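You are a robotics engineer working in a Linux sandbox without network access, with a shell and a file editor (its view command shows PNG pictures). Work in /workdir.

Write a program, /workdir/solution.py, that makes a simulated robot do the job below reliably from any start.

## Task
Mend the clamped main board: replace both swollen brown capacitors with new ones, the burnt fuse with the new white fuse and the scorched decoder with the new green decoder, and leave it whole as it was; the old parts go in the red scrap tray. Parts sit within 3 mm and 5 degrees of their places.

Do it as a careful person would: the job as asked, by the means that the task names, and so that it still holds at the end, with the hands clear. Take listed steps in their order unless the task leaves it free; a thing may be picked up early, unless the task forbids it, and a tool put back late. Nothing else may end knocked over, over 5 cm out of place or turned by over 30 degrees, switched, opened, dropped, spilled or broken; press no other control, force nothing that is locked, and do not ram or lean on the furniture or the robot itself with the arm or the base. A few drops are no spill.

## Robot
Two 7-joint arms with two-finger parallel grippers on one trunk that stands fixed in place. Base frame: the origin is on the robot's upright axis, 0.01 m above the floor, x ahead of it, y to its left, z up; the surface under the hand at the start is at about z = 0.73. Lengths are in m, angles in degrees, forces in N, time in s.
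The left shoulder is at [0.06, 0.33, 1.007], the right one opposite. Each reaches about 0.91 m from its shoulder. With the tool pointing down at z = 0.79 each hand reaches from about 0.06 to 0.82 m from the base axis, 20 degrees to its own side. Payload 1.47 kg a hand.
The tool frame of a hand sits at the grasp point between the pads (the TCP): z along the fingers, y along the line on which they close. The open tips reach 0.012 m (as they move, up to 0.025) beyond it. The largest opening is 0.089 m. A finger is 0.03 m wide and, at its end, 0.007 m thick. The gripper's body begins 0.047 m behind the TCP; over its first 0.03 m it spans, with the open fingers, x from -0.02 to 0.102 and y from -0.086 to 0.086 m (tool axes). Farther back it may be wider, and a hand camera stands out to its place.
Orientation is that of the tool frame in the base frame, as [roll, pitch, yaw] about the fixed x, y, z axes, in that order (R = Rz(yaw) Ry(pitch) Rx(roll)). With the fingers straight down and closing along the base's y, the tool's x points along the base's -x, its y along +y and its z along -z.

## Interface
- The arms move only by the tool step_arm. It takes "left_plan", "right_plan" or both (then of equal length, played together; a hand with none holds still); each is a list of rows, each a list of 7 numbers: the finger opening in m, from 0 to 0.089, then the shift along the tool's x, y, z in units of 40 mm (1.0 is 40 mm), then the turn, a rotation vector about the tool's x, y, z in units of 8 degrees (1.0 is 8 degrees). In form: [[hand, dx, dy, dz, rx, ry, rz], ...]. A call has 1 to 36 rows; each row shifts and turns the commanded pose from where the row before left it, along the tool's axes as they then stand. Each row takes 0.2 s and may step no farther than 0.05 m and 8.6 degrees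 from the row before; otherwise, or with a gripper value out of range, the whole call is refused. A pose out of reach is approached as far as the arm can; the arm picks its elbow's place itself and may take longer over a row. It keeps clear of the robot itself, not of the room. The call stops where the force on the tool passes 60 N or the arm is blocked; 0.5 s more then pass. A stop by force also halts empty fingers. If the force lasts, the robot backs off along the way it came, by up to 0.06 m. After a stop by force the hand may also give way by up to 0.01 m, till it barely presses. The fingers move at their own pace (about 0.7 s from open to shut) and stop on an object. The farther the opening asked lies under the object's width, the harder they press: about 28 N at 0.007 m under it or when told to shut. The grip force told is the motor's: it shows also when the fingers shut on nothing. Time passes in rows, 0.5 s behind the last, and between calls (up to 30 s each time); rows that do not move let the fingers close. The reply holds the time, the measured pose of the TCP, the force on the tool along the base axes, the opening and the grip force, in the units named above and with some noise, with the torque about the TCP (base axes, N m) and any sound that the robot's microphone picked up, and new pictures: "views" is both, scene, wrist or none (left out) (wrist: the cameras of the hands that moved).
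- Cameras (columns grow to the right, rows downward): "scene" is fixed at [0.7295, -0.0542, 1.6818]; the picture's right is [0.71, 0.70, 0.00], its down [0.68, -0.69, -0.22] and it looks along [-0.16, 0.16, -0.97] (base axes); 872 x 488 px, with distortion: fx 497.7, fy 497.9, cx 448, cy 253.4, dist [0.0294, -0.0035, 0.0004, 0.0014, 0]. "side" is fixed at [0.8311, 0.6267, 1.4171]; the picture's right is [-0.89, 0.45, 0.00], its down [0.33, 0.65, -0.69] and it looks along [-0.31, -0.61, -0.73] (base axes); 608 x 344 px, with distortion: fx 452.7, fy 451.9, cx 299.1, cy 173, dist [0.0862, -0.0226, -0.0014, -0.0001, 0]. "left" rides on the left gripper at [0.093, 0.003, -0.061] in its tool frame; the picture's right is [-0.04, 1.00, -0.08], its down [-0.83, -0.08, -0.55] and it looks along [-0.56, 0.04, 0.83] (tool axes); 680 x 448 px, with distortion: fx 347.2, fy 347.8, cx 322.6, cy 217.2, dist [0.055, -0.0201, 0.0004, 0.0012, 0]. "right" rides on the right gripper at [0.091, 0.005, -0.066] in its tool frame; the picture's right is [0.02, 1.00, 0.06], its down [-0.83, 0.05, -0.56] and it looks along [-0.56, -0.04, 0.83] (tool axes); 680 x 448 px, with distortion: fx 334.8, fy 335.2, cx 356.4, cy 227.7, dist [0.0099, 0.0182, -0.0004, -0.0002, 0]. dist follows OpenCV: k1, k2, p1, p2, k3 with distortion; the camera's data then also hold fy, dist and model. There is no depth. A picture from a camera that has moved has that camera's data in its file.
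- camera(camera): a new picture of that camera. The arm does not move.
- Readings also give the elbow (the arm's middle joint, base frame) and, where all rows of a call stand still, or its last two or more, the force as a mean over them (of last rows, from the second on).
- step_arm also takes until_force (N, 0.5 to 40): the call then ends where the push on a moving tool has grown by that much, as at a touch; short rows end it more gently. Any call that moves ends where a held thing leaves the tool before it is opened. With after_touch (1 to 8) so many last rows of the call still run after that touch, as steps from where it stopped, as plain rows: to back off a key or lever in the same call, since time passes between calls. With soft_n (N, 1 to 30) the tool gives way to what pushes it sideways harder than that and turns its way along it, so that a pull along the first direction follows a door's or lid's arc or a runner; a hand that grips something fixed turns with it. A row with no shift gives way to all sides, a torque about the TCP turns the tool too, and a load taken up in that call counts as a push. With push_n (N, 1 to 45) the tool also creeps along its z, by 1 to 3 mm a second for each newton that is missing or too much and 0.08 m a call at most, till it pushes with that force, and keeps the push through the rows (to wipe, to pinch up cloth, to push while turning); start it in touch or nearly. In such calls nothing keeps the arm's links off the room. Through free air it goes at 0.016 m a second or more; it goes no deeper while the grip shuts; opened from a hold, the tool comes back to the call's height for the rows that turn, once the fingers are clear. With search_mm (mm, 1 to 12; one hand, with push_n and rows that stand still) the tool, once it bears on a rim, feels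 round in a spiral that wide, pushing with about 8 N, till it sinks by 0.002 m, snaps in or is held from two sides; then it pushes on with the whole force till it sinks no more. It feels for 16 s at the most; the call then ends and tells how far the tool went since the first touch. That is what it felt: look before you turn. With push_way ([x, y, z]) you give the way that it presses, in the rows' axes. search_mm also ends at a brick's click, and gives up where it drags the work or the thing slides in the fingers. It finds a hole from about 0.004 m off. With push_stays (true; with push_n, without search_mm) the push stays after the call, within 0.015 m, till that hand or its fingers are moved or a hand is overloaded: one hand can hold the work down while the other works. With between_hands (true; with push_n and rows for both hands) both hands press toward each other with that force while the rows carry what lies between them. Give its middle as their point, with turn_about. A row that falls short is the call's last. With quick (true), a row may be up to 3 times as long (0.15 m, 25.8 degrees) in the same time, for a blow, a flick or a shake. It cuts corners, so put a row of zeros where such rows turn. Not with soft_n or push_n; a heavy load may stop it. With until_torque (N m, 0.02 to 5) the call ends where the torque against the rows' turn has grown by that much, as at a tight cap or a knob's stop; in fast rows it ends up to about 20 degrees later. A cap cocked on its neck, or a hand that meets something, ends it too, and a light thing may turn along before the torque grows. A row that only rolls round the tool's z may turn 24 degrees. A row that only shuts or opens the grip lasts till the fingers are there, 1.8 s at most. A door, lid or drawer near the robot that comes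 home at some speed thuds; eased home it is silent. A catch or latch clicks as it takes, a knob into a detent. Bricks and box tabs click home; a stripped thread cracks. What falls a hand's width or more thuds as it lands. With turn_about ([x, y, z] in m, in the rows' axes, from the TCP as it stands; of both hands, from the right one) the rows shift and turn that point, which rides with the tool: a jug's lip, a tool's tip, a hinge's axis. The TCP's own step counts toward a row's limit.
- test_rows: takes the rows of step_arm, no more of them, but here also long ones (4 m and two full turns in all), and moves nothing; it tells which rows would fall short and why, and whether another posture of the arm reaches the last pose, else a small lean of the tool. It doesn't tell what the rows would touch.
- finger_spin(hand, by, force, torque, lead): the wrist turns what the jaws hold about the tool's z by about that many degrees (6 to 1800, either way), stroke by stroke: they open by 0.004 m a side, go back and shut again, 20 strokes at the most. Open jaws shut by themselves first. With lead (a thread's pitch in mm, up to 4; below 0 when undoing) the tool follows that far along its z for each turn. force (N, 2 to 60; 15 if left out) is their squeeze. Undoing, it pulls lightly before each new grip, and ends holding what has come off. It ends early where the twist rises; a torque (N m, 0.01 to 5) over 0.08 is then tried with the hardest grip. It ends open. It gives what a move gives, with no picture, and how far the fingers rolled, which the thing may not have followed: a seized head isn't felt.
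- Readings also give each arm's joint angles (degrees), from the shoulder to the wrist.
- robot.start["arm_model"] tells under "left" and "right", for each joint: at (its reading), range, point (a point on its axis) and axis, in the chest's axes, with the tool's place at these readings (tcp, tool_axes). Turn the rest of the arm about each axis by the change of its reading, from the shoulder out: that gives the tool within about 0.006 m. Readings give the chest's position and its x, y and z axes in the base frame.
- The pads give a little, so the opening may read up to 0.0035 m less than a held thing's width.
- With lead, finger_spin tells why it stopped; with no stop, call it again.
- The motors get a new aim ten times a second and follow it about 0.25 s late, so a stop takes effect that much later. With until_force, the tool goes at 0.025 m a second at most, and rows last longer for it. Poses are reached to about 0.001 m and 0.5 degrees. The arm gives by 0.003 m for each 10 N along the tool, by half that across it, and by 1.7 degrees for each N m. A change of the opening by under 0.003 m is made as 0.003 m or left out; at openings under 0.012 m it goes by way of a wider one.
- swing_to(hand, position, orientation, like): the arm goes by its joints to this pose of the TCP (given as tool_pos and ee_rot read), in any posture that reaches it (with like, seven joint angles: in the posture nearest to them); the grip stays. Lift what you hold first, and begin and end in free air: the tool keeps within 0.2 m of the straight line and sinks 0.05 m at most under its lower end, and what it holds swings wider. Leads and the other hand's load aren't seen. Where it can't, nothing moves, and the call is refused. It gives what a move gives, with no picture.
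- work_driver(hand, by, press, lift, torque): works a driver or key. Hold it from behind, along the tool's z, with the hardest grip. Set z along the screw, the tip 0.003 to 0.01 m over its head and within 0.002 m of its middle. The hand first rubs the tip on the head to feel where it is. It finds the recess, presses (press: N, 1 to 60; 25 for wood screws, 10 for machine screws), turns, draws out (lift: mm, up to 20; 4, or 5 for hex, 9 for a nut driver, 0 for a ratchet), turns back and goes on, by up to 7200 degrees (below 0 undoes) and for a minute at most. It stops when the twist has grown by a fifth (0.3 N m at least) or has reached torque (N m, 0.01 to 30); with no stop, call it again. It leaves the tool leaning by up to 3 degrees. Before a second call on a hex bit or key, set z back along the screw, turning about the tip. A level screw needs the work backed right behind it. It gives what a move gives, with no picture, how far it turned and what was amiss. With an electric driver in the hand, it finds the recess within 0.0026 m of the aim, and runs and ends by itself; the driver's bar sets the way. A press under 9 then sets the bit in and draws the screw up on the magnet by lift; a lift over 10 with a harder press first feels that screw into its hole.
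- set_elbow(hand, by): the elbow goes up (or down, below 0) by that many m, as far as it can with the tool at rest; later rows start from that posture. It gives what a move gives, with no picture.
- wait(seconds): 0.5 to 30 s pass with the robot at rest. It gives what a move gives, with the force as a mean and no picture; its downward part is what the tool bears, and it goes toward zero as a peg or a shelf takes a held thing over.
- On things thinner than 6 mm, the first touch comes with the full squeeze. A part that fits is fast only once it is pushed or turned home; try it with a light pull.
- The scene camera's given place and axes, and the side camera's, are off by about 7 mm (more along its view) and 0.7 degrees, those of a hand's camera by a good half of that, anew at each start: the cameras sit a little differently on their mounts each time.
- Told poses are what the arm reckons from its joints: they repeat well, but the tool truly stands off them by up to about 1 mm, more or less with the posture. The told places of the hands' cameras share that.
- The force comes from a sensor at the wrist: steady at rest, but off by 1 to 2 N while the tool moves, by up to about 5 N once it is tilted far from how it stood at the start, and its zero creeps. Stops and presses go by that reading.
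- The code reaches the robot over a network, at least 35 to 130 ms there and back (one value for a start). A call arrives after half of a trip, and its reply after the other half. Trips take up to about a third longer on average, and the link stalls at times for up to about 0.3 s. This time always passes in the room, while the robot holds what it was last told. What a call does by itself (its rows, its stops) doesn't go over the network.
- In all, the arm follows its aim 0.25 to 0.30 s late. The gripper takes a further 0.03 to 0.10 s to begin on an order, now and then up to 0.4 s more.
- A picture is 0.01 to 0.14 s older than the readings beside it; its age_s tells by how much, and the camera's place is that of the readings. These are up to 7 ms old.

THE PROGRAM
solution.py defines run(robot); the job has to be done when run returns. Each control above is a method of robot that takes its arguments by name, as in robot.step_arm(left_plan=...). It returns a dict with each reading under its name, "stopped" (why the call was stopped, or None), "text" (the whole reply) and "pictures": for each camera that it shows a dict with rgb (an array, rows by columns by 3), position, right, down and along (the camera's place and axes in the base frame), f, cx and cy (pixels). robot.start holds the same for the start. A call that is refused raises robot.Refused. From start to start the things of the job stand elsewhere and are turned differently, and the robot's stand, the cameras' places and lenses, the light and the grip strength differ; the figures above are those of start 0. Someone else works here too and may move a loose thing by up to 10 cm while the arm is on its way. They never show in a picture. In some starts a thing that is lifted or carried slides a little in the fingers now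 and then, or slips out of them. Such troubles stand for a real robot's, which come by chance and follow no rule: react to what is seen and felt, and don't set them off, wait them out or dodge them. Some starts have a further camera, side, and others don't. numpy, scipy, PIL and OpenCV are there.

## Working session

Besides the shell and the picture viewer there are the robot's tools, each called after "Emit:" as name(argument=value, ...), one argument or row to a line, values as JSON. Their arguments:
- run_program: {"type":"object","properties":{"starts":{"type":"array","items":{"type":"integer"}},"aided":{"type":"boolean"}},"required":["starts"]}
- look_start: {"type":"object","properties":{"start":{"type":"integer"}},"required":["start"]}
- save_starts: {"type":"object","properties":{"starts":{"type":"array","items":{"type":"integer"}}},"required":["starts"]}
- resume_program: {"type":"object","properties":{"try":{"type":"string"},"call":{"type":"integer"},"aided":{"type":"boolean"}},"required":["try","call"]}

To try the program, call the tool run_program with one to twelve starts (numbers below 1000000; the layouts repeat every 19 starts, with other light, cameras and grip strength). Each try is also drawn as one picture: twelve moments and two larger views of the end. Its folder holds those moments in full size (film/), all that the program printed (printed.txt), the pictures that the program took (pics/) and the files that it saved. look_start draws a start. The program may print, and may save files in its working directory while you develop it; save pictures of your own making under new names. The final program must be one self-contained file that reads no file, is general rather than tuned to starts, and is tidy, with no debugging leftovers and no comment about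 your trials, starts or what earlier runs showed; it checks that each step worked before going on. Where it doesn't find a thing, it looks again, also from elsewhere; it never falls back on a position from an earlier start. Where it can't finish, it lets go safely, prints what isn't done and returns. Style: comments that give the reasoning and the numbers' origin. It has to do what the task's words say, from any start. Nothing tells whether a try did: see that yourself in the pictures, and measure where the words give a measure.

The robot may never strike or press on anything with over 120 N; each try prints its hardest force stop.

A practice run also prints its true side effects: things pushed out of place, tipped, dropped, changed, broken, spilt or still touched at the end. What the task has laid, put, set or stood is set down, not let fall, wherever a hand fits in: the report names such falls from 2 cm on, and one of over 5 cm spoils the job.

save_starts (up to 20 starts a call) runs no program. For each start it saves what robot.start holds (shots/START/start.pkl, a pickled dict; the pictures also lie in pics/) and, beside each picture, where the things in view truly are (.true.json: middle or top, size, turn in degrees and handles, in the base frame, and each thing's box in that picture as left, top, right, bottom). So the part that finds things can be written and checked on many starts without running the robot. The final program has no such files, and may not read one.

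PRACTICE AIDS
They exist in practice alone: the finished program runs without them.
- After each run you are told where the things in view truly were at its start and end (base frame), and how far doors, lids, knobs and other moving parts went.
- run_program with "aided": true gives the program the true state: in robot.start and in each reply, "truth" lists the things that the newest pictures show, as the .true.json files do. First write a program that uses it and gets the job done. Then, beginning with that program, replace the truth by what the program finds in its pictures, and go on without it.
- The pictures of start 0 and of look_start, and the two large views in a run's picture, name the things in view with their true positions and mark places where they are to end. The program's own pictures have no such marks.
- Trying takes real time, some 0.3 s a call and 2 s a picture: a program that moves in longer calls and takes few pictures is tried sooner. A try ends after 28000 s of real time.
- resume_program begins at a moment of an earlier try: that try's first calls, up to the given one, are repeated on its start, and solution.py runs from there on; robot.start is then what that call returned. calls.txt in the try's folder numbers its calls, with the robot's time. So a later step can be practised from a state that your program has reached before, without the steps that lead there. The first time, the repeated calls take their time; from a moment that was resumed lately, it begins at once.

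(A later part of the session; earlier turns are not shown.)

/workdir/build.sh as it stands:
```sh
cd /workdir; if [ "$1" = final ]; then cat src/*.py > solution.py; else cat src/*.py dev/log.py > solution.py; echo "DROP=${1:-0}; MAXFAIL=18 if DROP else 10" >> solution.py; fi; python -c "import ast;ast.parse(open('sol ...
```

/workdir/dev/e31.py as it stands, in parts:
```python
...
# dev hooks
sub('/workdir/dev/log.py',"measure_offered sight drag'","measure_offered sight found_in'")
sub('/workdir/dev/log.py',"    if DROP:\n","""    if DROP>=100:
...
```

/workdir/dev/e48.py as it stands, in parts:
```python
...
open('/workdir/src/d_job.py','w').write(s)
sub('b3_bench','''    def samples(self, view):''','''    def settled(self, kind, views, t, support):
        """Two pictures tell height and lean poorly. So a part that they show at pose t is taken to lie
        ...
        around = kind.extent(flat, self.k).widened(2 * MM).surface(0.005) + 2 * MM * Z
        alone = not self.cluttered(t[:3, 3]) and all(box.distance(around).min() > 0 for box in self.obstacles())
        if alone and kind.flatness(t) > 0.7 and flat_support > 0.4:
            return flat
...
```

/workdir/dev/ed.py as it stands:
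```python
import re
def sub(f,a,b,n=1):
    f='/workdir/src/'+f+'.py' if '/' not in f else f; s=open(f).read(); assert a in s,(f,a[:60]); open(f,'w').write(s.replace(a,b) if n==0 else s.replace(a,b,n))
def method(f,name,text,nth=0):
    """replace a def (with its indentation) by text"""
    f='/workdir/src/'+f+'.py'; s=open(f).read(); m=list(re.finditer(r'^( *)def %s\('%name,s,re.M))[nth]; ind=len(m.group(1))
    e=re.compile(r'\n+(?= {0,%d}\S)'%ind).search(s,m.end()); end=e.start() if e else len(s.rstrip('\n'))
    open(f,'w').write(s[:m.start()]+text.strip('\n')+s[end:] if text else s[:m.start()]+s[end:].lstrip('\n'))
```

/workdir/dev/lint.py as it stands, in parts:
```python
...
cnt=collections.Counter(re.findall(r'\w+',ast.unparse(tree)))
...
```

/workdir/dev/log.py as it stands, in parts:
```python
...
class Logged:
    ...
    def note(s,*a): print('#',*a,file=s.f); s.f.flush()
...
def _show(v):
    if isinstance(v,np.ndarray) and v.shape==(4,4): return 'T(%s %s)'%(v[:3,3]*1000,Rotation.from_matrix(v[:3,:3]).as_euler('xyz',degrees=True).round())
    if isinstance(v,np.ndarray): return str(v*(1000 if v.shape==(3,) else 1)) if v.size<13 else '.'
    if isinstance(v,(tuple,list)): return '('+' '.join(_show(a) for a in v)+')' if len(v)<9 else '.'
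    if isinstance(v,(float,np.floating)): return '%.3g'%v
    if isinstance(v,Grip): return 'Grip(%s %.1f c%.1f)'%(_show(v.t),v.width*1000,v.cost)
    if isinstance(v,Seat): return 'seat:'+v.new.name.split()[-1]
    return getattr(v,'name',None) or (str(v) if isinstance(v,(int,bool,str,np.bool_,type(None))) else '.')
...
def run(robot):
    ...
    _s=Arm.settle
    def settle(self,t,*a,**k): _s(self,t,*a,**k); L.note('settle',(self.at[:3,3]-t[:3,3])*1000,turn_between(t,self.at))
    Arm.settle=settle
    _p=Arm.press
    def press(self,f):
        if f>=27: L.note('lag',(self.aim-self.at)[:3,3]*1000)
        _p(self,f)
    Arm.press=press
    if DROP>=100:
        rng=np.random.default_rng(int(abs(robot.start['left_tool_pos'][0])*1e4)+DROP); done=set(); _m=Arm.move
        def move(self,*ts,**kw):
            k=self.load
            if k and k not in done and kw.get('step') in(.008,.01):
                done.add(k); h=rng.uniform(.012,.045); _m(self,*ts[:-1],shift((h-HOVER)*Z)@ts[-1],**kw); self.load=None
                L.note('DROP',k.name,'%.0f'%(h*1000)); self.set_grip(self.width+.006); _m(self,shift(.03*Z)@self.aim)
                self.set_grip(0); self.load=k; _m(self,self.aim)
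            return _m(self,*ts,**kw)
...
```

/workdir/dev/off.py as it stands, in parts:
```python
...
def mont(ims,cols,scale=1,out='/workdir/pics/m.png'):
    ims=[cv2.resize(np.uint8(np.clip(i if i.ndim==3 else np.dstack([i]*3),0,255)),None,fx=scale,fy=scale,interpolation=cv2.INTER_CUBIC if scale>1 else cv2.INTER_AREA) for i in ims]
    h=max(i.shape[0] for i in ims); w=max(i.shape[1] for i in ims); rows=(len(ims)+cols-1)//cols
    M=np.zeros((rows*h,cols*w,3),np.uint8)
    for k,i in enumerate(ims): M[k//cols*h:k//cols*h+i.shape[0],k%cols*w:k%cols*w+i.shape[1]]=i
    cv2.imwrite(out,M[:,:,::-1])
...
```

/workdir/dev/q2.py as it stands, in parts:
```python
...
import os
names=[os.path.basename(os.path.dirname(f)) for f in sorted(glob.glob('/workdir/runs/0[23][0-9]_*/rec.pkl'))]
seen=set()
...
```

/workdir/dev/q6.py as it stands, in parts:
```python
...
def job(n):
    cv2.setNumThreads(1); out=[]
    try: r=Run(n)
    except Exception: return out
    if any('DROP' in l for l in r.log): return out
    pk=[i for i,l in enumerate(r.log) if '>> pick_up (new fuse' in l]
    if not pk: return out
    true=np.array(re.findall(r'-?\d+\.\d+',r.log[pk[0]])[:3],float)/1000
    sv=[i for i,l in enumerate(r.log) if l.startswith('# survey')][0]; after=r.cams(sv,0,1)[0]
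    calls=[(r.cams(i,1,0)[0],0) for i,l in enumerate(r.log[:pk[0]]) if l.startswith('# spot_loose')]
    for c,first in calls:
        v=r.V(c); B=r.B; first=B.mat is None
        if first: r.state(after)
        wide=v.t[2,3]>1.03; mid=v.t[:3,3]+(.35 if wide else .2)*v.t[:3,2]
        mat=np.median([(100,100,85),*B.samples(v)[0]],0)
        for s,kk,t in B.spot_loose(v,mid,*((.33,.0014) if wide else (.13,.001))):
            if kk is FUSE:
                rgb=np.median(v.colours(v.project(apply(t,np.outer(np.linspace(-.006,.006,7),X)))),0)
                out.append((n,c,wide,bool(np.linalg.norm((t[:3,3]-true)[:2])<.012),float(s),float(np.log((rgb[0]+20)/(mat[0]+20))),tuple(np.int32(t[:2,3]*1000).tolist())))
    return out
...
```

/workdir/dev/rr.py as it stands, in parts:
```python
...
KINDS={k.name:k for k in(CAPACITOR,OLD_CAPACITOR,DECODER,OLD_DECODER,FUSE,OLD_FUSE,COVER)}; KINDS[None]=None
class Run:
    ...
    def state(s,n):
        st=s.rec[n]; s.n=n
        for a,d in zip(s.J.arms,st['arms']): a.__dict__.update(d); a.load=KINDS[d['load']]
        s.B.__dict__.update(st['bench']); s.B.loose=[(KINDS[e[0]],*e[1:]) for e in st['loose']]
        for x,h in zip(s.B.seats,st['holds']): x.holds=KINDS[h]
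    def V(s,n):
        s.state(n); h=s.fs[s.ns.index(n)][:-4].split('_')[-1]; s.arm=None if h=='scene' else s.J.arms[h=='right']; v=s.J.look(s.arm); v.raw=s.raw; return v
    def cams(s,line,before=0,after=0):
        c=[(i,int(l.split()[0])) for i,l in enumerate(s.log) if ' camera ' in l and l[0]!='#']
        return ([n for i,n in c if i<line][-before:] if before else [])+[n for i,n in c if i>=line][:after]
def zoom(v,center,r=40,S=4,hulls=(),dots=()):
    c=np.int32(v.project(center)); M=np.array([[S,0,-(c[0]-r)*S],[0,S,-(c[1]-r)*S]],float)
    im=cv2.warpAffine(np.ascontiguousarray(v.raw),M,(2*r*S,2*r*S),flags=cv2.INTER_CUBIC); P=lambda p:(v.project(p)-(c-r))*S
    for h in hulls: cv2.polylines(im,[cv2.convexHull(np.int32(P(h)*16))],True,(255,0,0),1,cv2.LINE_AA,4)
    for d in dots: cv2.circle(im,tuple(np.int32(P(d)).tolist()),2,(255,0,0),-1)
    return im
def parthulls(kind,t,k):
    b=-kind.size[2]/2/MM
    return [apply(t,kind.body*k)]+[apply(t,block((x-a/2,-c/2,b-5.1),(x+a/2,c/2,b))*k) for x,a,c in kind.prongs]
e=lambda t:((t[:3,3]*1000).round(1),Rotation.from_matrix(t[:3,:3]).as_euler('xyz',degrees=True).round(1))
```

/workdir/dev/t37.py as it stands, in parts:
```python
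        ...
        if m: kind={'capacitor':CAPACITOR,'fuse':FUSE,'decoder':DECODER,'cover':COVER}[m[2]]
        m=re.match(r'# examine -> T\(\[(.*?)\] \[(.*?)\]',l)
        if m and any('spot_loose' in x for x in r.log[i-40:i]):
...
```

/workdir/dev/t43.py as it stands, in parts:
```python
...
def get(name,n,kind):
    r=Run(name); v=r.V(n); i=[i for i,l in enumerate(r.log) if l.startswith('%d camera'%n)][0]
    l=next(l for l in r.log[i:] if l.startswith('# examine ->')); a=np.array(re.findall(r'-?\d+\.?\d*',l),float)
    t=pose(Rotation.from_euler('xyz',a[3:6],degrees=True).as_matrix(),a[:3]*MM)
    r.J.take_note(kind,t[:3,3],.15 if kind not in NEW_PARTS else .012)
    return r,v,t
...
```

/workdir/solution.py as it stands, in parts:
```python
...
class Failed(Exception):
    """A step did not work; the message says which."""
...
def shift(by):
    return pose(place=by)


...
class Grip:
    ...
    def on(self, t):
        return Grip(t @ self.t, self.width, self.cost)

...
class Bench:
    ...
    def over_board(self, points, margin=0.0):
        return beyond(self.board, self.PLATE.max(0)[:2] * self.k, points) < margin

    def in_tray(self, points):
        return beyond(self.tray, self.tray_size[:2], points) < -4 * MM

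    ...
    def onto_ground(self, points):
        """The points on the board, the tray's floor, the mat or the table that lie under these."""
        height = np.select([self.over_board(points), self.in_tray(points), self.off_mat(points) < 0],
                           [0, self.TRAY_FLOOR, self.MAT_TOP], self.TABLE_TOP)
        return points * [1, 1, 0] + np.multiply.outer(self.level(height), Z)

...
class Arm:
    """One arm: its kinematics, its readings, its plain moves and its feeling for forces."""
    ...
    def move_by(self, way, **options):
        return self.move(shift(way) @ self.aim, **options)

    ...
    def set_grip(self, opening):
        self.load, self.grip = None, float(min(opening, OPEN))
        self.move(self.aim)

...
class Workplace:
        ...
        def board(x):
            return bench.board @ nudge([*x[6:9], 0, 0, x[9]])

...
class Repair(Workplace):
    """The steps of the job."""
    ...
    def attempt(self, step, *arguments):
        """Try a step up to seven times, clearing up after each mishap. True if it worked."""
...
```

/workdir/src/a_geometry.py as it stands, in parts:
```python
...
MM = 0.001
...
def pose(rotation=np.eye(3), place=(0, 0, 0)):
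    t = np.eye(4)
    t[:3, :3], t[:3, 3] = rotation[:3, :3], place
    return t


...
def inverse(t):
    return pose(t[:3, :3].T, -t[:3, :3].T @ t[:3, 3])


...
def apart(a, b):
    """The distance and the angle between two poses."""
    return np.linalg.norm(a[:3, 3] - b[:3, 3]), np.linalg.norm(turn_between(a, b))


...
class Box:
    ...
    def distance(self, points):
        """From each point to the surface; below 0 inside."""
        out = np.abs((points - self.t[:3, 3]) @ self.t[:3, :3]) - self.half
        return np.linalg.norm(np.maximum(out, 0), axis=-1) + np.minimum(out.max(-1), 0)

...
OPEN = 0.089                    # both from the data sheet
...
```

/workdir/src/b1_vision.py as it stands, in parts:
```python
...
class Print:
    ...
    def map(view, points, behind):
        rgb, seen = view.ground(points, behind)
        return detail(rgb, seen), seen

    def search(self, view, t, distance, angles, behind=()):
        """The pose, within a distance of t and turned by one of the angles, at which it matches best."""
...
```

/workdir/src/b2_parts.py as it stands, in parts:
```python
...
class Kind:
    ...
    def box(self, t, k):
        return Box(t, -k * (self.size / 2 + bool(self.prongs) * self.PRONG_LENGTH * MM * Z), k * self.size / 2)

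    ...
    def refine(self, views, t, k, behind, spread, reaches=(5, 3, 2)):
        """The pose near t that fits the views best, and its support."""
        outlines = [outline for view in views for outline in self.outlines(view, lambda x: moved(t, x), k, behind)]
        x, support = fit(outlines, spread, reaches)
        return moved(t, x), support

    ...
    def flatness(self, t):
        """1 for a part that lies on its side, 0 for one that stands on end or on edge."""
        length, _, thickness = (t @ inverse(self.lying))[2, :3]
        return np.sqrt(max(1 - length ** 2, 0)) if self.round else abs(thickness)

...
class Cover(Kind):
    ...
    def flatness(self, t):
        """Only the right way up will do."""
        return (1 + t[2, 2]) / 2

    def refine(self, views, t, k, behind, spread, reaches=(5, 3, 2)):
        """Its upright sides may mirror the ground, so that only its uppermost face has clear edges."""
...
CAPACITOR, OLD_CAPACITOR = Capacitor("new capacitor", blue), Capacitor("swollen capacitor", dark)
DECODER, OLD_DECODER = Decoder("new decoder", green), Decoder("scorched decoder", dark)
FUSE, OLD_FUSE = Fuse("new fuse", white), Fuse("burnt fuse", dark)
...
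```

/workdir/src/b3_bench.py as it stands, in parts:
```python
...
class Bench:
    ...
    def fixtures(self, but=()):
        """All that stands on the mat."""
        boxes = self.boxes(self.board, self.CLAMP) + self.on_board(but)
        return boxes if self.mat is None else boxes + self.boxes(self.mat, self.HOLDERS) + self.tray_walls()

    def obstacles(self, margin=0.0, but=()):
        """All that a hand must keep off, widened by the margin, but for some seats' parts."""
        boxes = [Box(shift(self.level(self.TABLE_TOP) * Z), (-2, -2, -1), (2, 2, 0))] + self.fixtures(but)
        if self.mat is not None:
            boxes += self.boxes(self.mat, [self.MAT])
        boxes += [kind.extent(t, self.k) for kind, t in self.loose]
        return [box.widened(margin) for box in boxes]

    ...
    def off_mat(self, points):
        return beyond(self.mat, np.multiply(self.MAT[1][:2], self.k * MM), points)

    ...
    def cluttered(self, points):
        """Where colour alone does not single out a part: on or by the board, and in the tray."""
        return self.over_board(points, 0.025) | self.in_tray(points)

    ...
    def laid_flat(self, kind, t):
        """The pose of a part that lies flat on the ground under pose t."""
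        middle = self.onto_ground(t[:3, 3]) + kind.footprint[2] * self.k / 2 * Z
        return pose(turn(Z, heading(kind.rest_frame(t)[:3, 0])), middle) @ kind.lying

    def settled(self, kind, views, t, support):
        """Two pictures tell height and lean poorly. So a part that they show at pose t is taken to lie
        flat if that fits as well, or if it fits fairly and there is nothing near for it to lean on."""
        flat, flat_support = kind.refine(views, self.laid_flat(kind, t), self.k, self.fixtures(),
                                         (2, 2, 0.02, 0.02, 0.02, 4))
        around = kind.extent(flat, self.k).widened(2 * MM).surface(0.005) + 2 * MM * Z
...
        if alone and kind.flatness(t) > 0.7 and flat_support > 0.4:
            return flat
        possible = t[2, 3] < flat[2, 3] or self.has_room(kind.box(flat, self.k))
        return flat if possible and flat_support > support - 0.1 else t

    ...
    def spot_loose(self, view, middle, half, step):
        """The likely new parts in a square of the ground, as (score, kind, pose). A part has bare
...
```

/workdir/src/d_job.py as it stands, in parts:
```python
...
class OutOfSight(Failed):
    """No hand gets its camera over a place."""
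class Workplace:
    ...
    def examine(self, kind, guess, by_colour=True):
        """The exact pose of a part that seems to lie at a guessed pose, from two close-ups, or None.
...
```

```bash
cd /workdir/dev && python - <<'EOF'
from ed import *
sub('b3_bench','''        alone = not self.cluttered(t[:3, 3]) and all(box.distance(around).min() > 0 for box in self.obstacles())
''','''        alone = (not self.cluttered(t[:3, 3]) and abs(self.off_mat(t[:3, 3])) > 3 * MM
                 and all(box.distance(around).min() > 0 for box in self.obstacles()))
''')
EOF
cat > q9.py <<'EOF'
from rr import *
import os,re
from multiprocessing import Pool
def job(n):
    cv2.setNumThreads(1); out=[]; r=Run(n); J=r.J
    if any('DROP' in l for l in r.log): return out
    for i,l in enumerate(r.log):
        if not l.startswith('# examine -> T'): continue
        nx=[x for x in r.log[i:i+25] if '>> pick_up (new' in x]
        cs=r.cams(i,2,0); j=[m for m in range(i) if r.log[m].startswith('%d camera'%cs[0])][0]
        if not nx or not r.log[j+1].startswith('# spot_loose'): continue
        kind=KINDS[re.search(r'\((new \w+)',nx[0])[1]]; v=np.array(re.findall(r'-?\d+\.\d+',l)[:6],float)
        was=pose(Rotation.from_euler('xyz',v[3:],degrees=True).as_matrix(),v[:3]/1000)
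        vs=[r.V(c) for c in cs]; r.state(cs[0]); asked=[]
        def look_at(*a,**k):
            asked.append(1)
            if not vs: raise OutOfSight('x')
            return vs.pop(0)
        J.look_at=look_at
        for a in J.arms: a.grip=OPEN
        t=J.examine(kind,was)
        if t is None: out.append((n,cs,kind.name,None)); continue
        d,ang=apart(t,was); ax=np.degrees(np.arccos(min(1,abs((t@inverse(kind.lying))[:3,0]@(was@inverse(kind.lying))[:3,0]))))
        out.append((n,cs,kind.name,round(d*1000,1),round(ax),round(ang),len(asked),round(kind.flatness(was),3),round(kind.flatness(t),3)))
    return out
names=[os.path.basename(os.path.dirname(f)) for f in sorted(glob.glob('/workdir/runs/0[23][0-9]_*/rec.pkl')) if os.path.isdir(os.path.dirname(f)+'/pics') and f.split('/')[-2][:3] in('026','029','030','032','034')]
def safe(n):
    try: return job(n)
    except Exception as ex: print(n,repr(ex)); return []
with Pool(2) as p: R=sum(p.map(safe,names),[])
print(len(R),'examined; third look asked in',sum(1 for x in R if x[3] is not None and x[6]>2))
for x in R:
    if x[3] is None or x[3]>.8 or x[4]>2 or x[8]<.995 or x[5]>15 and 'fuse' not in x[2]: print(*x)
EOF
OMP_NUM_THREADS=1 OPENBLAS_NUM_THREADS=1 timeout 570 python q9.py 2>&1 | tail -30
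```

```text
169 examined; third look asked in 22
026_start100 [148, 150] new capacitor 4.6 0 2 2 1.0 1.0
026_start102 [385, 387] new fuse 84.4 82 82 2 1.0 1.0
026_start106 [344, 346] new capacitor 5.0 9 90 2 0.988 1.0
026_start107 [418, 420] new fuse None
030_start115 [415, 417] new fuse 2.0 6 6 2 0.995 1.0
030_start116 [283, 285] new capacitor 5.2 22 160 2 1.0 0.927
030_start116 [453, 455] new fuse 0.1 0 1 2 0.982 0.982
030_start118 [258, 260] new capacitor 4.1 2 9 2 0.999 1.0
030_start122 [403, 405] new capacitor 0.0 0 90 3 1.0 1.0
032_start127 [416, 418] new fuse 1.1 4 5 3 0.998 1.0
032_start128 [153, 155] new capacitor 5.9 6 6 3 0.995 1.0
032_start128 [539, 541] new decoder 0.0 1 1 3 0.931 0.93
034_start133 [374, 376] new fuse 3.1 18 18 3 0.951 1.0
```

```bash
cd /workdir/dev && cat > q10.py <<'EOF'
from rr import *
import re
ims=[]
for n,cs,kind in(('026_start100',[148,150],CAPACITOR),('026_start102',[385,387],FUSE),('026_start106',[344,346],CAPACITOR),('030_start116',[283,285],CAPACITOR),('030_start116',[453,455],FUSE),('030_start118',[258,260],CAPACITOR),('032_start128',[153,155],CAPACITOR),('032_start128',[539,541],DECODER)):
    r=Run(n); J=r.J; j=[m for m,l in enumerate(r.log) if l.startswith('%d camera'%cs[1])][0]; l=[x for x in r.log[j:] if x.startswith('# examine ->')][0]
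    v=np.array(re.findall(r'-?\d+\.\d+',l)[:6],float); was=pose(Rotation.from_euler('xyz',v[3:],degrees=True).as_matrix(),v[:3]/1000)
    V=[r.V(c) for c in cs]; vs=list(V); r.state(cs[0])
    def look_at(*a,**k):
        if not vs: raise OutOfSight('x')
        return vs.pop(0)
    J.look_at=look_at
    for a in J.arms: a.grip=OPEN
    _s=r.B.settled
    def st(kind,views,t,s):
        f,fs=kind.refine(views,r.B.laid_flat(kind,t),r.B.k,r.B.fixtures(),(2,2,.02,.02,.02,4)); print('  free',e(t)[0],'%.3f %.2f'%(kind.flatness(t),s),'flat',e(f)[0],'%.2f'%fs,'edge %.1f'%(1000*r.B.off_mat(t[:3,3]))); return _s(kind,views,t,s)
    r.B.settled=st
    print(n,e(was)[0],[(round(float(s),2),e(t)[0]) for s,kk,t in r.B.spot_loose(V[0],was[:3,3],.13,.001) if kk is kind]); t=J.examine(kind,was); print('  ->',e(t)[0])
    for v in V:
        im=zoom(v,was[:3,3],54,2,parthulls(kind,t,r.B.k)); cv2.putText(im,n[-3:],(3,14),0,.5,(255,255,0),1); ims.append(im)
mont(ims,6)
EOF
python q10.py
```

```text
026_start100 [701.4  84.2 755.7] [(1.54, array([700.4,  84.2, 760.3])), (1.53, array([762.4, 145.2, 752.6]))]
  free [701.4  84.2 755.7] 1.000 1.00 flat [701.   84.4 760.3] 0.87 edge -10.7
  -> [701.   84.4 760.3]
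026_start102 [606.4 212.  751.1] [(1.28, array([629.4, 294. , 751.1]))]
  free [629.  293.2 751.9] 0.990 1.00 flat [629.  293.3 751.1] 0.99 edge -32.7
  -> [629.  293.3 751.1]
026_start106 [461.4  51.7 746.3] [(1.52, array([461.4,  50.7, 750.9]))]
  free [461.4  51.7 746.3] 0.987 1.00 flat [462.1  50.  750.9] 0.84 edge 83.3
  -> [462.1  50.  750.9]
030_start116 [807.1 250.1 749.6] [(1.43, array([808.1, 250.1, 749.6]))]
  free [805.4 250.9 754.5] 0.927 1.00 flat [807.1 250.1 749.6] 0.95 edge 11.5
  -> [805.4 250.9 754.5]
030_start116 [656.1 331.1 751.7] [(0.71, array([657.1, 330.1, 749.7]))]
  free [656.1 331.1 751.7] 0.982 0.94 flat [657.2 330.7 742.1] 0.79 edge 0.7
  -> [656.1 331.1 751.7]
030_start118 [441.8  51.1 748.4] [(0.97, array([439.8,  49.1, 752.4]))]
  free [441.8  51.1 748.4] 0.999 0.87 flat [442.7  50.6 752.4] 0.77 edge 71.4
  -> [442.7  50.6 752.4]
032_start128 [712.6 110.7 742.5] [(1.55, array([726.6,  45.7, 748.2])), (1.51, array([712.6, 110.7, 748.2]))]
  free [712.6 110.7 742.5] 0.995 1.00 flat [711.3 111.3 748.2] 0.83 edge 21.1
  -> [711.3 111.3 748.2]
032_start128 [470.7  34.6 747. ] [(1.53, array([470.7,  35.6, 741.5]))]
  free [470.7  34.6 747. ] 0.930 1.00 flat [470.9  34.3 741.5] 0.89 edge 14.3
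  -> [470.7  34.6 747. ]<sys>:0: UserWarning: Gimbal lock detected. Setting third angle to zero since it is not possible to uniquely determine all angles.
```

View /workdir/pics/m.png

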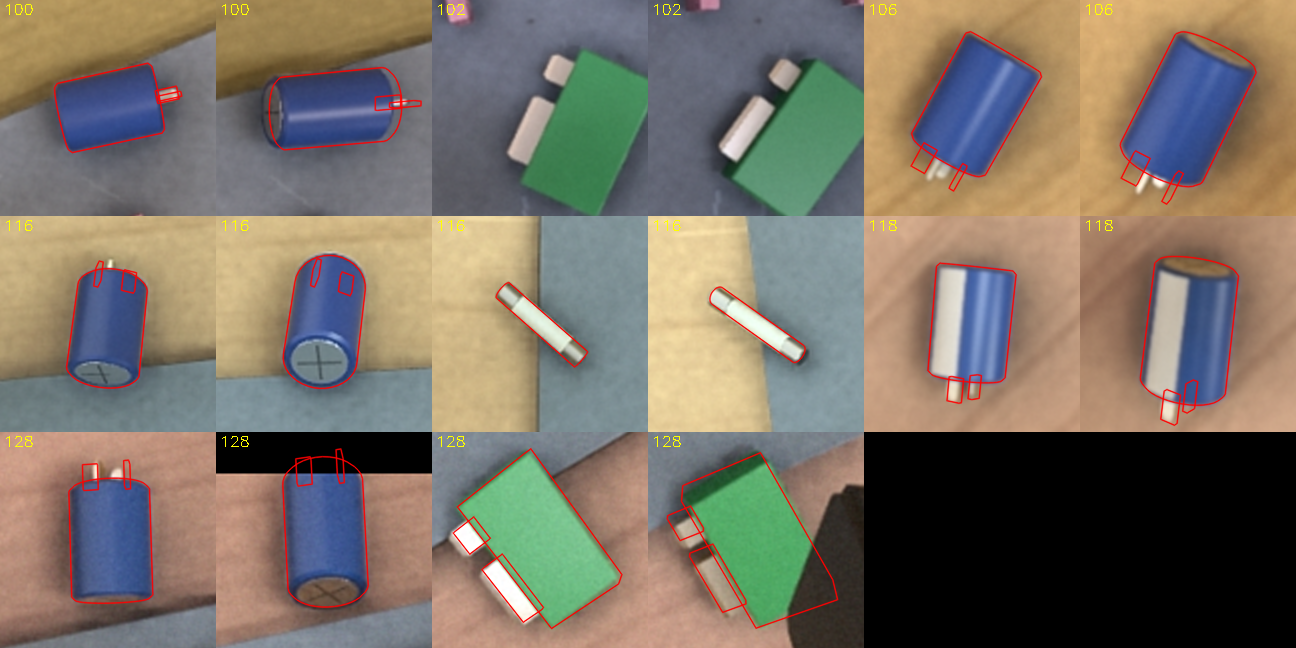

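```bash
cd /workdir/dev && python - <<'EOF'
from ed import *
sub('b3_bench','''        alone = (not self.cluttered(t[:3, 3]) and abs(self.off_mat(t[:3, 3])) > 3 * MM
                 and all(box.distance(around).min() > 0 for box in self.obstacles()))
        if alone and kind.flatness(t) > 0.7 and flat_support > 0.4:
''','''        alone = not self.cluttered(t[:3, 3]) and all(box.distance(around).min() > 0 for box in self.obstacles())
        on_brink = abs(self.off_mat(t[:3, 3])) < 3 * MM      # there it may have tipped, by 20 degrees or more
        if alone and kind.flatness(t) > (0.96 if on_brink else 0.7) and flat_support > 0.4:
''')
sub('b3_bench','''        """The points on the board, the tray's floor, the mat or the table that lie under these."""
        height = np.select([self.over_board(points), self.in_tray(points), self.off_mat(points) < 0],''',
'''        """The points on the board, the tray's floor, the mat or the table that lie under these. No part
        is so thin that it could lie on the table with its middle within 2 mm of the mat."""
        height = np.select([self.over_board(points), self.in_tray(points), self.off_mat(points) < 2 * MM],''')
sub('/workdir/dev/log.py','''    if DROP>=100:''','''    if DROP==50:
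        rng=np.random.default_rng(int(abs(robot.start['left_tool_pos'][0])*1e4)); cnt=[0,0]; _pu=Repair.pick_up; _to=Arm.touch
        def pick_up(self,kind,t,arm,grip,play):
            if kind is FUSE:
                cnt[0]+=1
                if cnt[0]==1:
                    d=shift(t[:3,0]*rng.choice([-1,1])*rng.uniform(.004,.006)); L.note('DROP bad grip',_show(d)); t=d@t; grip=grip.on(d)
            return _pu(self,kind,t,arm,grip,play)
        def touch(self,way):
            if self.load is FUSE and cnt[0]>=2 and not cnt[1] and abs(way[2]+.013)<1e-6:
                cnt[1]=1; L.note('DROP on clips'); self.move_by(-.004*Z+L.job.bench.board[:3,0]*rng.choice([-1,1])*rng.uniform(.0015,.003),step=.004,loaded=True)
                self.set_grip(.016); self.move_by(.008*Z); raise Failed('dropped on the clips')
            return _to(self,way)
        Repair.pick_up=pick_up; Arm.touch=touch
        def mend(self):
            self.attempt(self.survey); b=self.bench
            for step in(self.remove,self.fit_new):
                b.fuse.unsure=False; self.attempt(self.take_stock)
                if not self.attempt(step,b.fuse): return ['fuse']
            return []
        Repair.mend=mend
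    elif DROP>=100:''')
EOF
cd ..; sh build.sh final; python dev/lint.py | grep -v "no doc\|unused local"; awk 'length>120' solution.py; sh build.sh 50; tail -1 solution.py
```

```text
stored, never read []
3 blanks at [] trailing 0
DROP=50; MAXFAIL=18 if DROP else 10
```

Emit:
run_program(
  starts=[133,116,137,124],
)

```text
start 133: the program ran to its end; ended at 245 s after 161 calls; force stops 0; side effects: none; picture: runs/035_start133/film.png
truly, at the start (base frame, m): clamped main board middle [0.653, 0.088, 0.756], turned -84.0 degrees; new blue capacitor middle [0.732, 0.256, 0.74], turned 85.0 degrees; new blue capacitor middle [0.761, 0.203, 0.74], turned -45.0 degrees; new white fuse middle [0.562, 0.364, 0.741], turned 135.0 degrees; new green decoder middle [0.526, 0.212, 0.741], turned 167.0 degrees; tin shield cover middle [0.675, 0.045, 0.779], turned -84.0 degrees; swollen brown capacitor middle [0.62, 0.148, 0.78], turned -84.0 degrees; swollen brown capacitor middle [0.675, 0.154, 0.78], turned -84.0 degrees; burnt fuse middle [0.617, 0.086, 0.771], turned -84.0 degrees; red scrap tray top [0.691, -0.164, 0.742], turned -83.0 degrees; red scrap tray middle [0.691, -0.164, 0.751], turned -83.0 degrees; slate work mat middle [0.638, 0.065, 0.739], turned -83.0 degrees
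truly, at the end (base frame, m): clamped main board middle [0.653, 0.088, 0.756], turned -84.0 degrees; new blue capacitor middle [0.732, 0.256, 0.74], turned 85.0 degrees; new blue capacitor middle [0.761, 0.203, 0.74], turned -45.0 degrees; new white fuse middle [0.617, 0.086, 0.771], turned 96.0 degrees; new green decoder middle [0.526, 0.212, 0.741], turned 167.0 degrees; tin shield cover middle [0.675, 0.045, 0.779], turned -84.0 degrees; swollen brown capacitor middle [0.62, 0.148, 0.78], turned -84.0 degrees; swollen brown capacitor middle [0.675, 0.154, 0.78], turned -84.0 degrees; burnt fuse middle [0.691, -0.164, 0.745], turned -164.0 degrees; red scrap tray top [0.692, -0.164, 0.742], turned -83.0 degrees; blue cloth middle [0.662, -0.448, 0.751], its own corners [[0.796, -0.481, 0.731], [0.743, -0.411, 0.731], [0.591, -0.392, 0.731], [0.541, -0.543, 0.752]], 28% lying open
The board is mended.

start 116: the program ran to its end; ended at 259 s after 160 calls; force stops 0; side effects: none; picture: runs/035_start116/film.png
truly, at the start (base frame, m): clamped main board middle [0.66, -0.006, 0.764], turned -88.0 degrees; new blue capacitor middle [0.807, 0.25, 0.752], turned 20.0 degrees; new blue capacitor middle [0.801, 0.136, 0.749], turned 3.0 degrees; new white fuse middle [0.656, 0.331, 0.749], turned 44.0 degrees; new green decoder middle [0.56, 0.147, 0.742], turned -178.0 degrees; tin shield cover middle [0.679, -0.051, 0.787], turned -88.0 degrees; swollen brown capacitor middle [0.632, 0.055, 0.788], turned -88.0 degrees; swollen brown capacitor middle [0.687, 0.057, 0.788], turned -88.0 degrees; burnt fuse middle [0.625, -0.005, 0.779], turned -88.0 degrees; red scrap tray top [0.669, -0.215, 0.75], turned -96.0 degrees; slate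 work mat middle [0.67, 0.017, 0.748], turned -96.0 degrees
truly, at the end (base frame, m): clamped main board middle [0.66, -0.006, 0.764], turned -88.0 degrees; new blue capacitor middle [0.808, 0.25, 0.752], turned 20.0 degrees; new blue capacitor middle [0.801, 0.136, 0.749], turned 3.0 degrees; new white fuse middle [0.625, -0.006, 0.779], turned -88.0 degrees; new green decoder middle [0.56, 0.147, 0.742], turned -178.0 degrees; tin shield cover middle [0.679, -0.051, 0.787], turned -88.0 degrees; swollen brown capacitor middle [0.632, 0.055, 0.788], turned -88.0 degrees; swollen brown capacitor middle [0.687, 0.057, 0.788], turned -88.0 degrees; burnt fuse middle [0.668, -0.214, 0.753], turned 171.0 degrees; red scrap tray top [0.669, -0.215, 0.75], turned -96.0 degrees; blue cloth middle [0.592, -0.488, 0.759], its own corners [[0.716, -0.55, 0.739], [0.679, -0.47, 0.739], [0.535, -0.419, 0.739], [0.453, -0.554, 0.761]], 28% lying open; red scrap tray middle [0.669, -0.215, 0.761], turned -96.0 degrees
The board is mended.

start 137: the program ran to its end; ended at 238 s after 167 calls; force stops 0; side effects: none; picture: runs/035_start137/film.png
truly, at the start (base frame, m): clamped main board middle [0.617, -0.026, 0.768], turned -92.0 degrees; new blue capacitor middle [0.74, -0.036, 0.753], turned 89.0 degrees; new blue capacitor middle [0.771, 0.204, 0.753], turned 173.0 degrees; new white fuse middle [0.547, 0.236, 0.753], turned -108.0 degrees; new green decoder middle [0.516, -0.032, 0.754], turned 20.0 degrees; tin shield cover middle [0.633, -0.074, 0.792], turned -92.0 degrees; swollen brown capacitor middle [0.593, 0.039, 0.793], turned -92.0 degrees; swollen brown capacitor middle [0.649, 0.036, 0.793], turned -92.0 degrees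; burnt fuse middle [0.58, -0.023, 0.784], turned -92.0 degrees; red scrap tray top [0.645, -0.255, 0.754], turned -89.0 degrees; red scrap tray middle [0.645, -0.255, 0.763], turned -89.0 degrees; slate work mat middle [0.616, -0.017, 0.751], turned -89.0 degrees
truly, at the end (base frame, m): clamped main board middle [0.617, -0.026, 0.768], turned -92.0 degrees; new blue capacitor middle [0.74, -0.036, 0.753], turned 89.0 degrees; new blue capacitor middle [0.771, 0.204, 0.753], turned 173.0 degrees; new white fuse middle [0.58, -0.023, 0.783], turned -92.0 degrees; new green decoder middle [0.516, -0.032, 0.754], turned 20.0 degrees; tin shield cover middle [0.633, -0.074, 0.792], turned -92.0 degrees; swollen brown capacitor middle [0.593, 0.039, 0.793], turned -92.0 degrees; swollen brown capacitor middle [0.649, 0.037, 0.793], turned -92.0 degrees; burnt fuse middle [0.645, -0.256, 0.757], turned -92.0 degrees; red scrap tray top [0.645, -0.255, 0.754], turned -89.0 degrees; blue cloth middle [0.602, -0.528, 0.763], its own corners [[0.733, -0.574, 0.743], [0.687, -0.5, 0.743], [0.537, -0.467, 0.743], [0.473, -0.611, 0.764]], 28% lying open; red scrap tray middle [0.645, -0.255, 0.763], turned -89.0 degrees
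The board is mended.

start 124: the program ran to its end; ended at 229 s after 163 calls; force stops 0; side effects: none; picture: runs/035_start124/film.png
truly, at the start (base frame, m): clamped main board middle [0.67, 0.0, 0.766], turned -89.0 degrees; new blue capacitor middle [0.8, 0.006, 0.75], turned 88.0 degrees; new blue capacitor middle [0.729, 0.159, 0.758], turned -146.0 degrees; new white fuse middle [0.777, 0.303, 0.75], turned 101.0 degrees; new green decoder middle [0.629, 0.237, 0.751], turned 62.0 degrees; tin shield cover middle [0.688, -0.046, 0.79], turned -89.0 degrees; swollen brown capacitor middle [0.641, 0.064, 0.791], turned -89.0 degrees; swollen brown capacitor middle [0.697, 0.065, 0.791], turned -89.0 degrees; burnt fuse middle [0.632, 0.001, 0.781], turned -89.0 degrees; red scrap tray top [0.675, -0.238, 0.752], turned -96.0 degrees; slate work mat middle [0.675, 0.002, 0.749], turned -96.0 degrees; red scrap tray middle [0.675, -0.238, 0.762], turned -96.0 degrees
truly, at the end (base frame, m): clamped main board middle [0.669, 0.0, 0.766], turned -89.0 degrees; new blue capacitor middle [0.8, 0.006, 0.75], turned 88.0 degrees; new blue capacitor middle [0.728, 0.159, 0.758], turned 176.0 degrees; new white fuse middle [0.632, 0.002, 0.781], turned 91.0 degrees; new green decoder middle [0.629, 0.237, 0.751], turned 62.0 degrees; tin shield cover middle [0.688, -0.047, 0.79], turned -89.0 degrees; swollen brown capacitor middle [0.641, 0.064, 0.791], turned -89.0 degrees; swollen brown capacitor middle [0.697, 0.065, 0.791], turned -89.0 degrees; burnt fuse middle [0.676, -0.239, 0.755], turned -108.0 degrees; red scrap tray top [0.675, -0.238, 0.752], turned -96.0 degrees; blue cloth middle [0.6, -0.504, 0.76], its own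 corners [[0.724, -0.565, 0.74], [0.687, -0.486, 0.74], [0.543, -0.435, 0.74], [0.462, -0.571, 0.762]], 28% lying open; red scrap tray middle [0.675, -0.238, 0.762], turned -96.0 degrees
The board is mended.
```

```bash
cd /workdir && cat build.sh && cat dev/log.py && wc src/*.py
```

```text
cd /workdir; if [ "$1" = final ]; then cat src/*.py > solution.py; else cat src/*.py dev/log.py > solution.py; echo "DROP=${1:-0}; MAXFAIL=18 if DROP else 10" >> solution.py; fi; python -c "import ast;ast.parse(open('solution.py').read())"; python -m pyflakes solution.py 2>/dev/null | head


import pickle, time as _time, traceback as _tb
class Logged:
    def __init__(s,robot):
        s.r=robot; s.start=robot.start; s.Refused=robot.Refused; s.n=0; s.f=open('log.txt','w'); s.t0=_time.time(); s.rec=[]; s.truth={}
    def slim(s,r):
        r=dict(r); r['pictures']={c:dict(p,rgb=None) for c,p in (r.get('pictures') or {}).items()}; return r
    def state(s):
        j=s.job; b=j.bench; nm=lambda k:k and k.name
        return dict(arms=[dict(at=a.at,aim=a.aim,width=a.width,grip=a.grip,joints=a.joints,load=nm(a.load),held=a.held,level=getattr(a,'level',None),eye_correction=a.eye_correction) for a in j.arms],
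            bench=dict(board=b.board.copy(),k=b.k,mat=b.mat,tray=b.tray,tray_size=b.tray_size),loose=[(nm(e[0]),*e[1:]) for e in b.loose],holds=[nm(x.holds) for x in b.seats])
    def note(s,*a): print('#',*a,file=s.f); s.f.flush()
    def __getattr__(s,name):
        def call(**k):
            try: r=getattr(s.r,name)(**k)
            except s.Refused as e: s.note('REFUSED',name,e); s.note(k); raise
            s.n+=1
            if name=='camera': s.rec.append((s.n,s.state()))
            h=k.get('hand') or ('left' if 'left_plan' in k else 'right')
            if 'time' in r and h+'_tool_pos' in r:
                o=' '.join('%s=%s'%(a[:6],b) for a,b in k.items() if a not in('left_plan','right_plan','position','orientation','like','hand','push_way'))
                st=(r['stopped'] or '').replace('the force on the tool changed by as much as was asked','TOUCH').split('; the commanded')[0]
                print(s.n,r['time'],name[:2],h[0].upper(),len(k.get(h+'_plan',[])),o,np.array(r[h+'_tool_pos'])*1000,'F',np.array(r[h+'_force']),'w',round(r[h+'_grip_width']*1000,1),*([np.int32(r[h+'_joint angles'])] if name=='swing_to' else []),st,r.get('heard') or '',file=s.f)
                if 'approached' in r['text']: s.note('SHORT',r['text'].split('arm can:')[1].split('\n')[0][:200],np.int32(r[h+'_joint angles']))
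            else: print(s.n,name,k.get('camera') or r['text'],file=s.f)
            s.f.flush(); s.last=r
            return r
        return call
def _show(v):
    if isinstance(v,np.ndarray) and v.shape==(4,4): return 'T(%s %s)'%(v[:3,3]*1000,Rotation.from_matrix(v[:3,:3]).as_euler('xyz',degrees=True).round())
    if isinstance(v,np.ndarray): return str(v*(1000 if v.shape==(3,) else 1)) if v.size<13 else '.'
    if isinstance(v,(tuple,list)): return '('+' '.join(_show(a) for a in v)+')' if len(v)<9 else '.'
    if isinstance(v,(float,np.floating)): return '%.3g'%v
    if isinstance(v,Grip): return 'Grip(%s %.1f c%.1f)'%(_show(v.t),v.width*1000,v.cost)
    if isinstance(v,Seat): return 'seat:'+v.new.name.split()[-1]
    return getattr(v,'name',None) or (str(v) if isinstance(v,(int,bool,str,np.bool_,type(None))) else '.')
_run=run
def run(robot):
    import warnings; warnings.simplefilter('ignore')
    np.set_printoptions(precision=1,suppress=True,linewidth=220,formatter={'float':lambda v:'%.1f'%v,'int':str})
    if 'STATE' in globals():
        for n in('left','right'): robot.start['pictures'][n]=robot.camera(camera=n)['pictures'][n]
        robot.start.update({k:v for k,v in robot.wait(seconds=.5).items() if k!='pictures'}); robot.start['arm_model']=STATE[0]
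    L=Logged(robot); G=globals()
    def wrap(f,name,args=True):
        def g(*a,**k):
            t0=_time.process_time()
            if name in('remove','uncover','fit_new','scrap','set_aside','hand_over','inspect','set_in','press_home','let_go','pick_up','survey','drag'): L.note('>>',name,_show(a[1:]))
            try: r=f(*a,**k)
            except Failed as e:
                if not hasattr(e,'told'): e.told=1; L.note('FAILED in',name,e); L.fails=L.__dict__.get('fails',0)+1
                if L.fails>MAXFAIL: raise RuntimeError('too many failures')
                raise
            if name=='fit': L.note('  fit',[f.name for f in _tb.extract_stack(limit=8) if f.name not in('refine','g')][-1],r[0],'%.2f'%r[1])
            elif name in('measure_offered',): L.note(name,_show(a[1].held))
            elif name=='sight': L.note(name,'held',_show(a[1].held),'off',_show(inverse(a[0].bench.seated(a[2]))@a[1].at@a[1].held))
            elif name in('register','calibrate','survey'): L.note(name,_show(a[0].bench.board),'%.4f'%a[0].bench.k,*([_show(a[0].bench.mat),_show(a[0].bench.tray)] if name=='survey' else []))
            elif r is not None or name=='examine': L.note(name,'->',_show(r),'%.1fs'%(_time.process_time()-t0))
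            return r
        return g
    G['fit']=wrap(G['fit'],'fit')
    for c,names in((Repair,'remove uncover fit_new scrap set_aside hand_over inspect set_in press_home let_go pick_up survey calibrate register examine examine_cover plan_pull put_down choose_grip measure_offered sight found_in'),(Bench,'spot_loose spot_fallen')):
        for n in names.split():
            if hasattr(c,n): setattr(c,n,wrap(getattr(c,n),n))
    _i=Repair.__init__
    def init(self,r): _i(self,r); L.job=self
    Repair.__init__=init
    _s=Arm.settle
    def settle(self,t,*a,**k): _s(self,t,*a,**k); L.note('settle',(self.at[:3,3]-t[:3,3])*1000,turn_between(t,self.at))
    Arm.settle=settle
    _p=Arm.press
    def press(self,f):
        if f>=27: L.note('lag',(self.aim-self.at)[:3,3]*1000)
        _p(self,f)
    Arm.press=press
    if DROP==50:
        rng=np.random.default_rng(int(abs(robot.start['left_tool_pos'][0])*1e4)); cnt=[0,0]; _pu=Repair.pick_up; _to=Arm.touch
        def pick_up(self,kind,t,arm,grip,play):
            if kind is FUSE:
                cnt[0]+=1
                if cnt[0]==1:
                    d=shift(t[:3,0]*rng.choice([-1,1])*rng.uniform(.004,.006)); L.note('DROP bad grip',_show(d)); t=d@t; grip=grip.on(d)
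            return _pu(self,kind,t,arm,grip,play)
        def touch(self,way):
            if self.load is FUSE and cnt[0]>=2 and not cnt[1] and abs(way[2]+.013)<1e-6:
                cnt[1]=1; L.note('DROP on clips'); self.move_by(-.004*Z+L.job.bench.board[:3,0]*rng.choice([-1,1])*rng.uniform(.0015,.003),step=.004,loaded=True)
                self.set_grip(.016); self.move_by(.008*Z); raise Failed('dropped on the clips')
            return _to(self,way)
        Repair.pick_up=pick_up; Arm.touch=touch
        def mend(self):
            self.attempt(self.survey); b=self.bench
            for step in(self.remove,self.fit_new):
                b.fuse.unsure=False; self.attempt(self.take_stock)
                if not self.attempt(step,b.fuse): return ['fuse']
            return []
        Repair.mend=mend
    elif DROP>=100:
        rng=np.random.default_rng(int(abs(robot.start['left_tool_pos'][0])*1e4)+DROP); done=set(); _m=Arm.move
        def move(self,*ts,**kw):
            k=self.load
            if k and k not in done and kw.get('step') in(.008,.01):
                done.add(k); h=rng.uniform(.012,.045); _m(self,*ts[:-1],shift((h-HOVER)*Z)@ts[-1],**kw); self.load=None
                L.note('DROP',k.name,'%.0f'%(h*1000)); self.set_grip(self.width+.006); _m(self,shift(.03*Z)@self.aim)
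                self.set_grip(0); self.load=k; _m(self,self.aim)
            return _m(self,*ts,**kw)
        Arm.move=move
    elif DROP:
        rng=np.random.default_rng(int(abs(robot.start['left_tool_pos'][0])*1e4)+DROP); left={}; _w=Arm.swing
        def swing(self,target,joints,halvings=3):
            k=self.load
            if k:
                left[k]=left.get(k,rng.integers(1,4 if k in(CAPACITOR,DECODER) else 3 if k is not FUSE else 2))-1
                if left[k]==0:
                    q=self.joints+(joints-self.joints)*rng.uniform(.05,.9); _w(self,self.forward(q)[0],q); self.load=None; self.grip=min(self.width+.012,OPEN)
                    L.note('DROP',k.name,_show(self.at))
                    self.move(shift(unit(target[:3,3]-self.aim[:3,3])*[.04,.04,0])@self.aim@nudge([0,0,0,*rng.normal(0,10,3)]),step=.012,loaded=True)
                    self.set_grip(0); self.load=k; self.move(self.aim)
            _w(self,target,joints,halvings)
        Arm.swing=swing
    try: _run(L)
    except Exception: L.note(_tb.format_exc()); print(_tb.format_exc()[-400:])
    finally:
        L.note('END real %.0f s cpu %.0f'%(_time.time()-L.t0,_time.process_time()))
        with open('rec.pkl','wb') as f: pickle.dump((L.slim(robot.start),dict(L.rec),[p and np.float16(p.image) for p in(L.job.bench.board_print,L.job.bench.cover_print)]),f)
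   195   1151   7668 src/a_geometry.py
   322   2302  16770 src/b1_vision.py
   309   2638  17915 src/b2_parts.py
   224   1848  13895 src/b3_bench.py
   265   1780  13882 src/c_arm.py
   984   6860  55138 src/d_job.py
  2299  16579 125268 total
```

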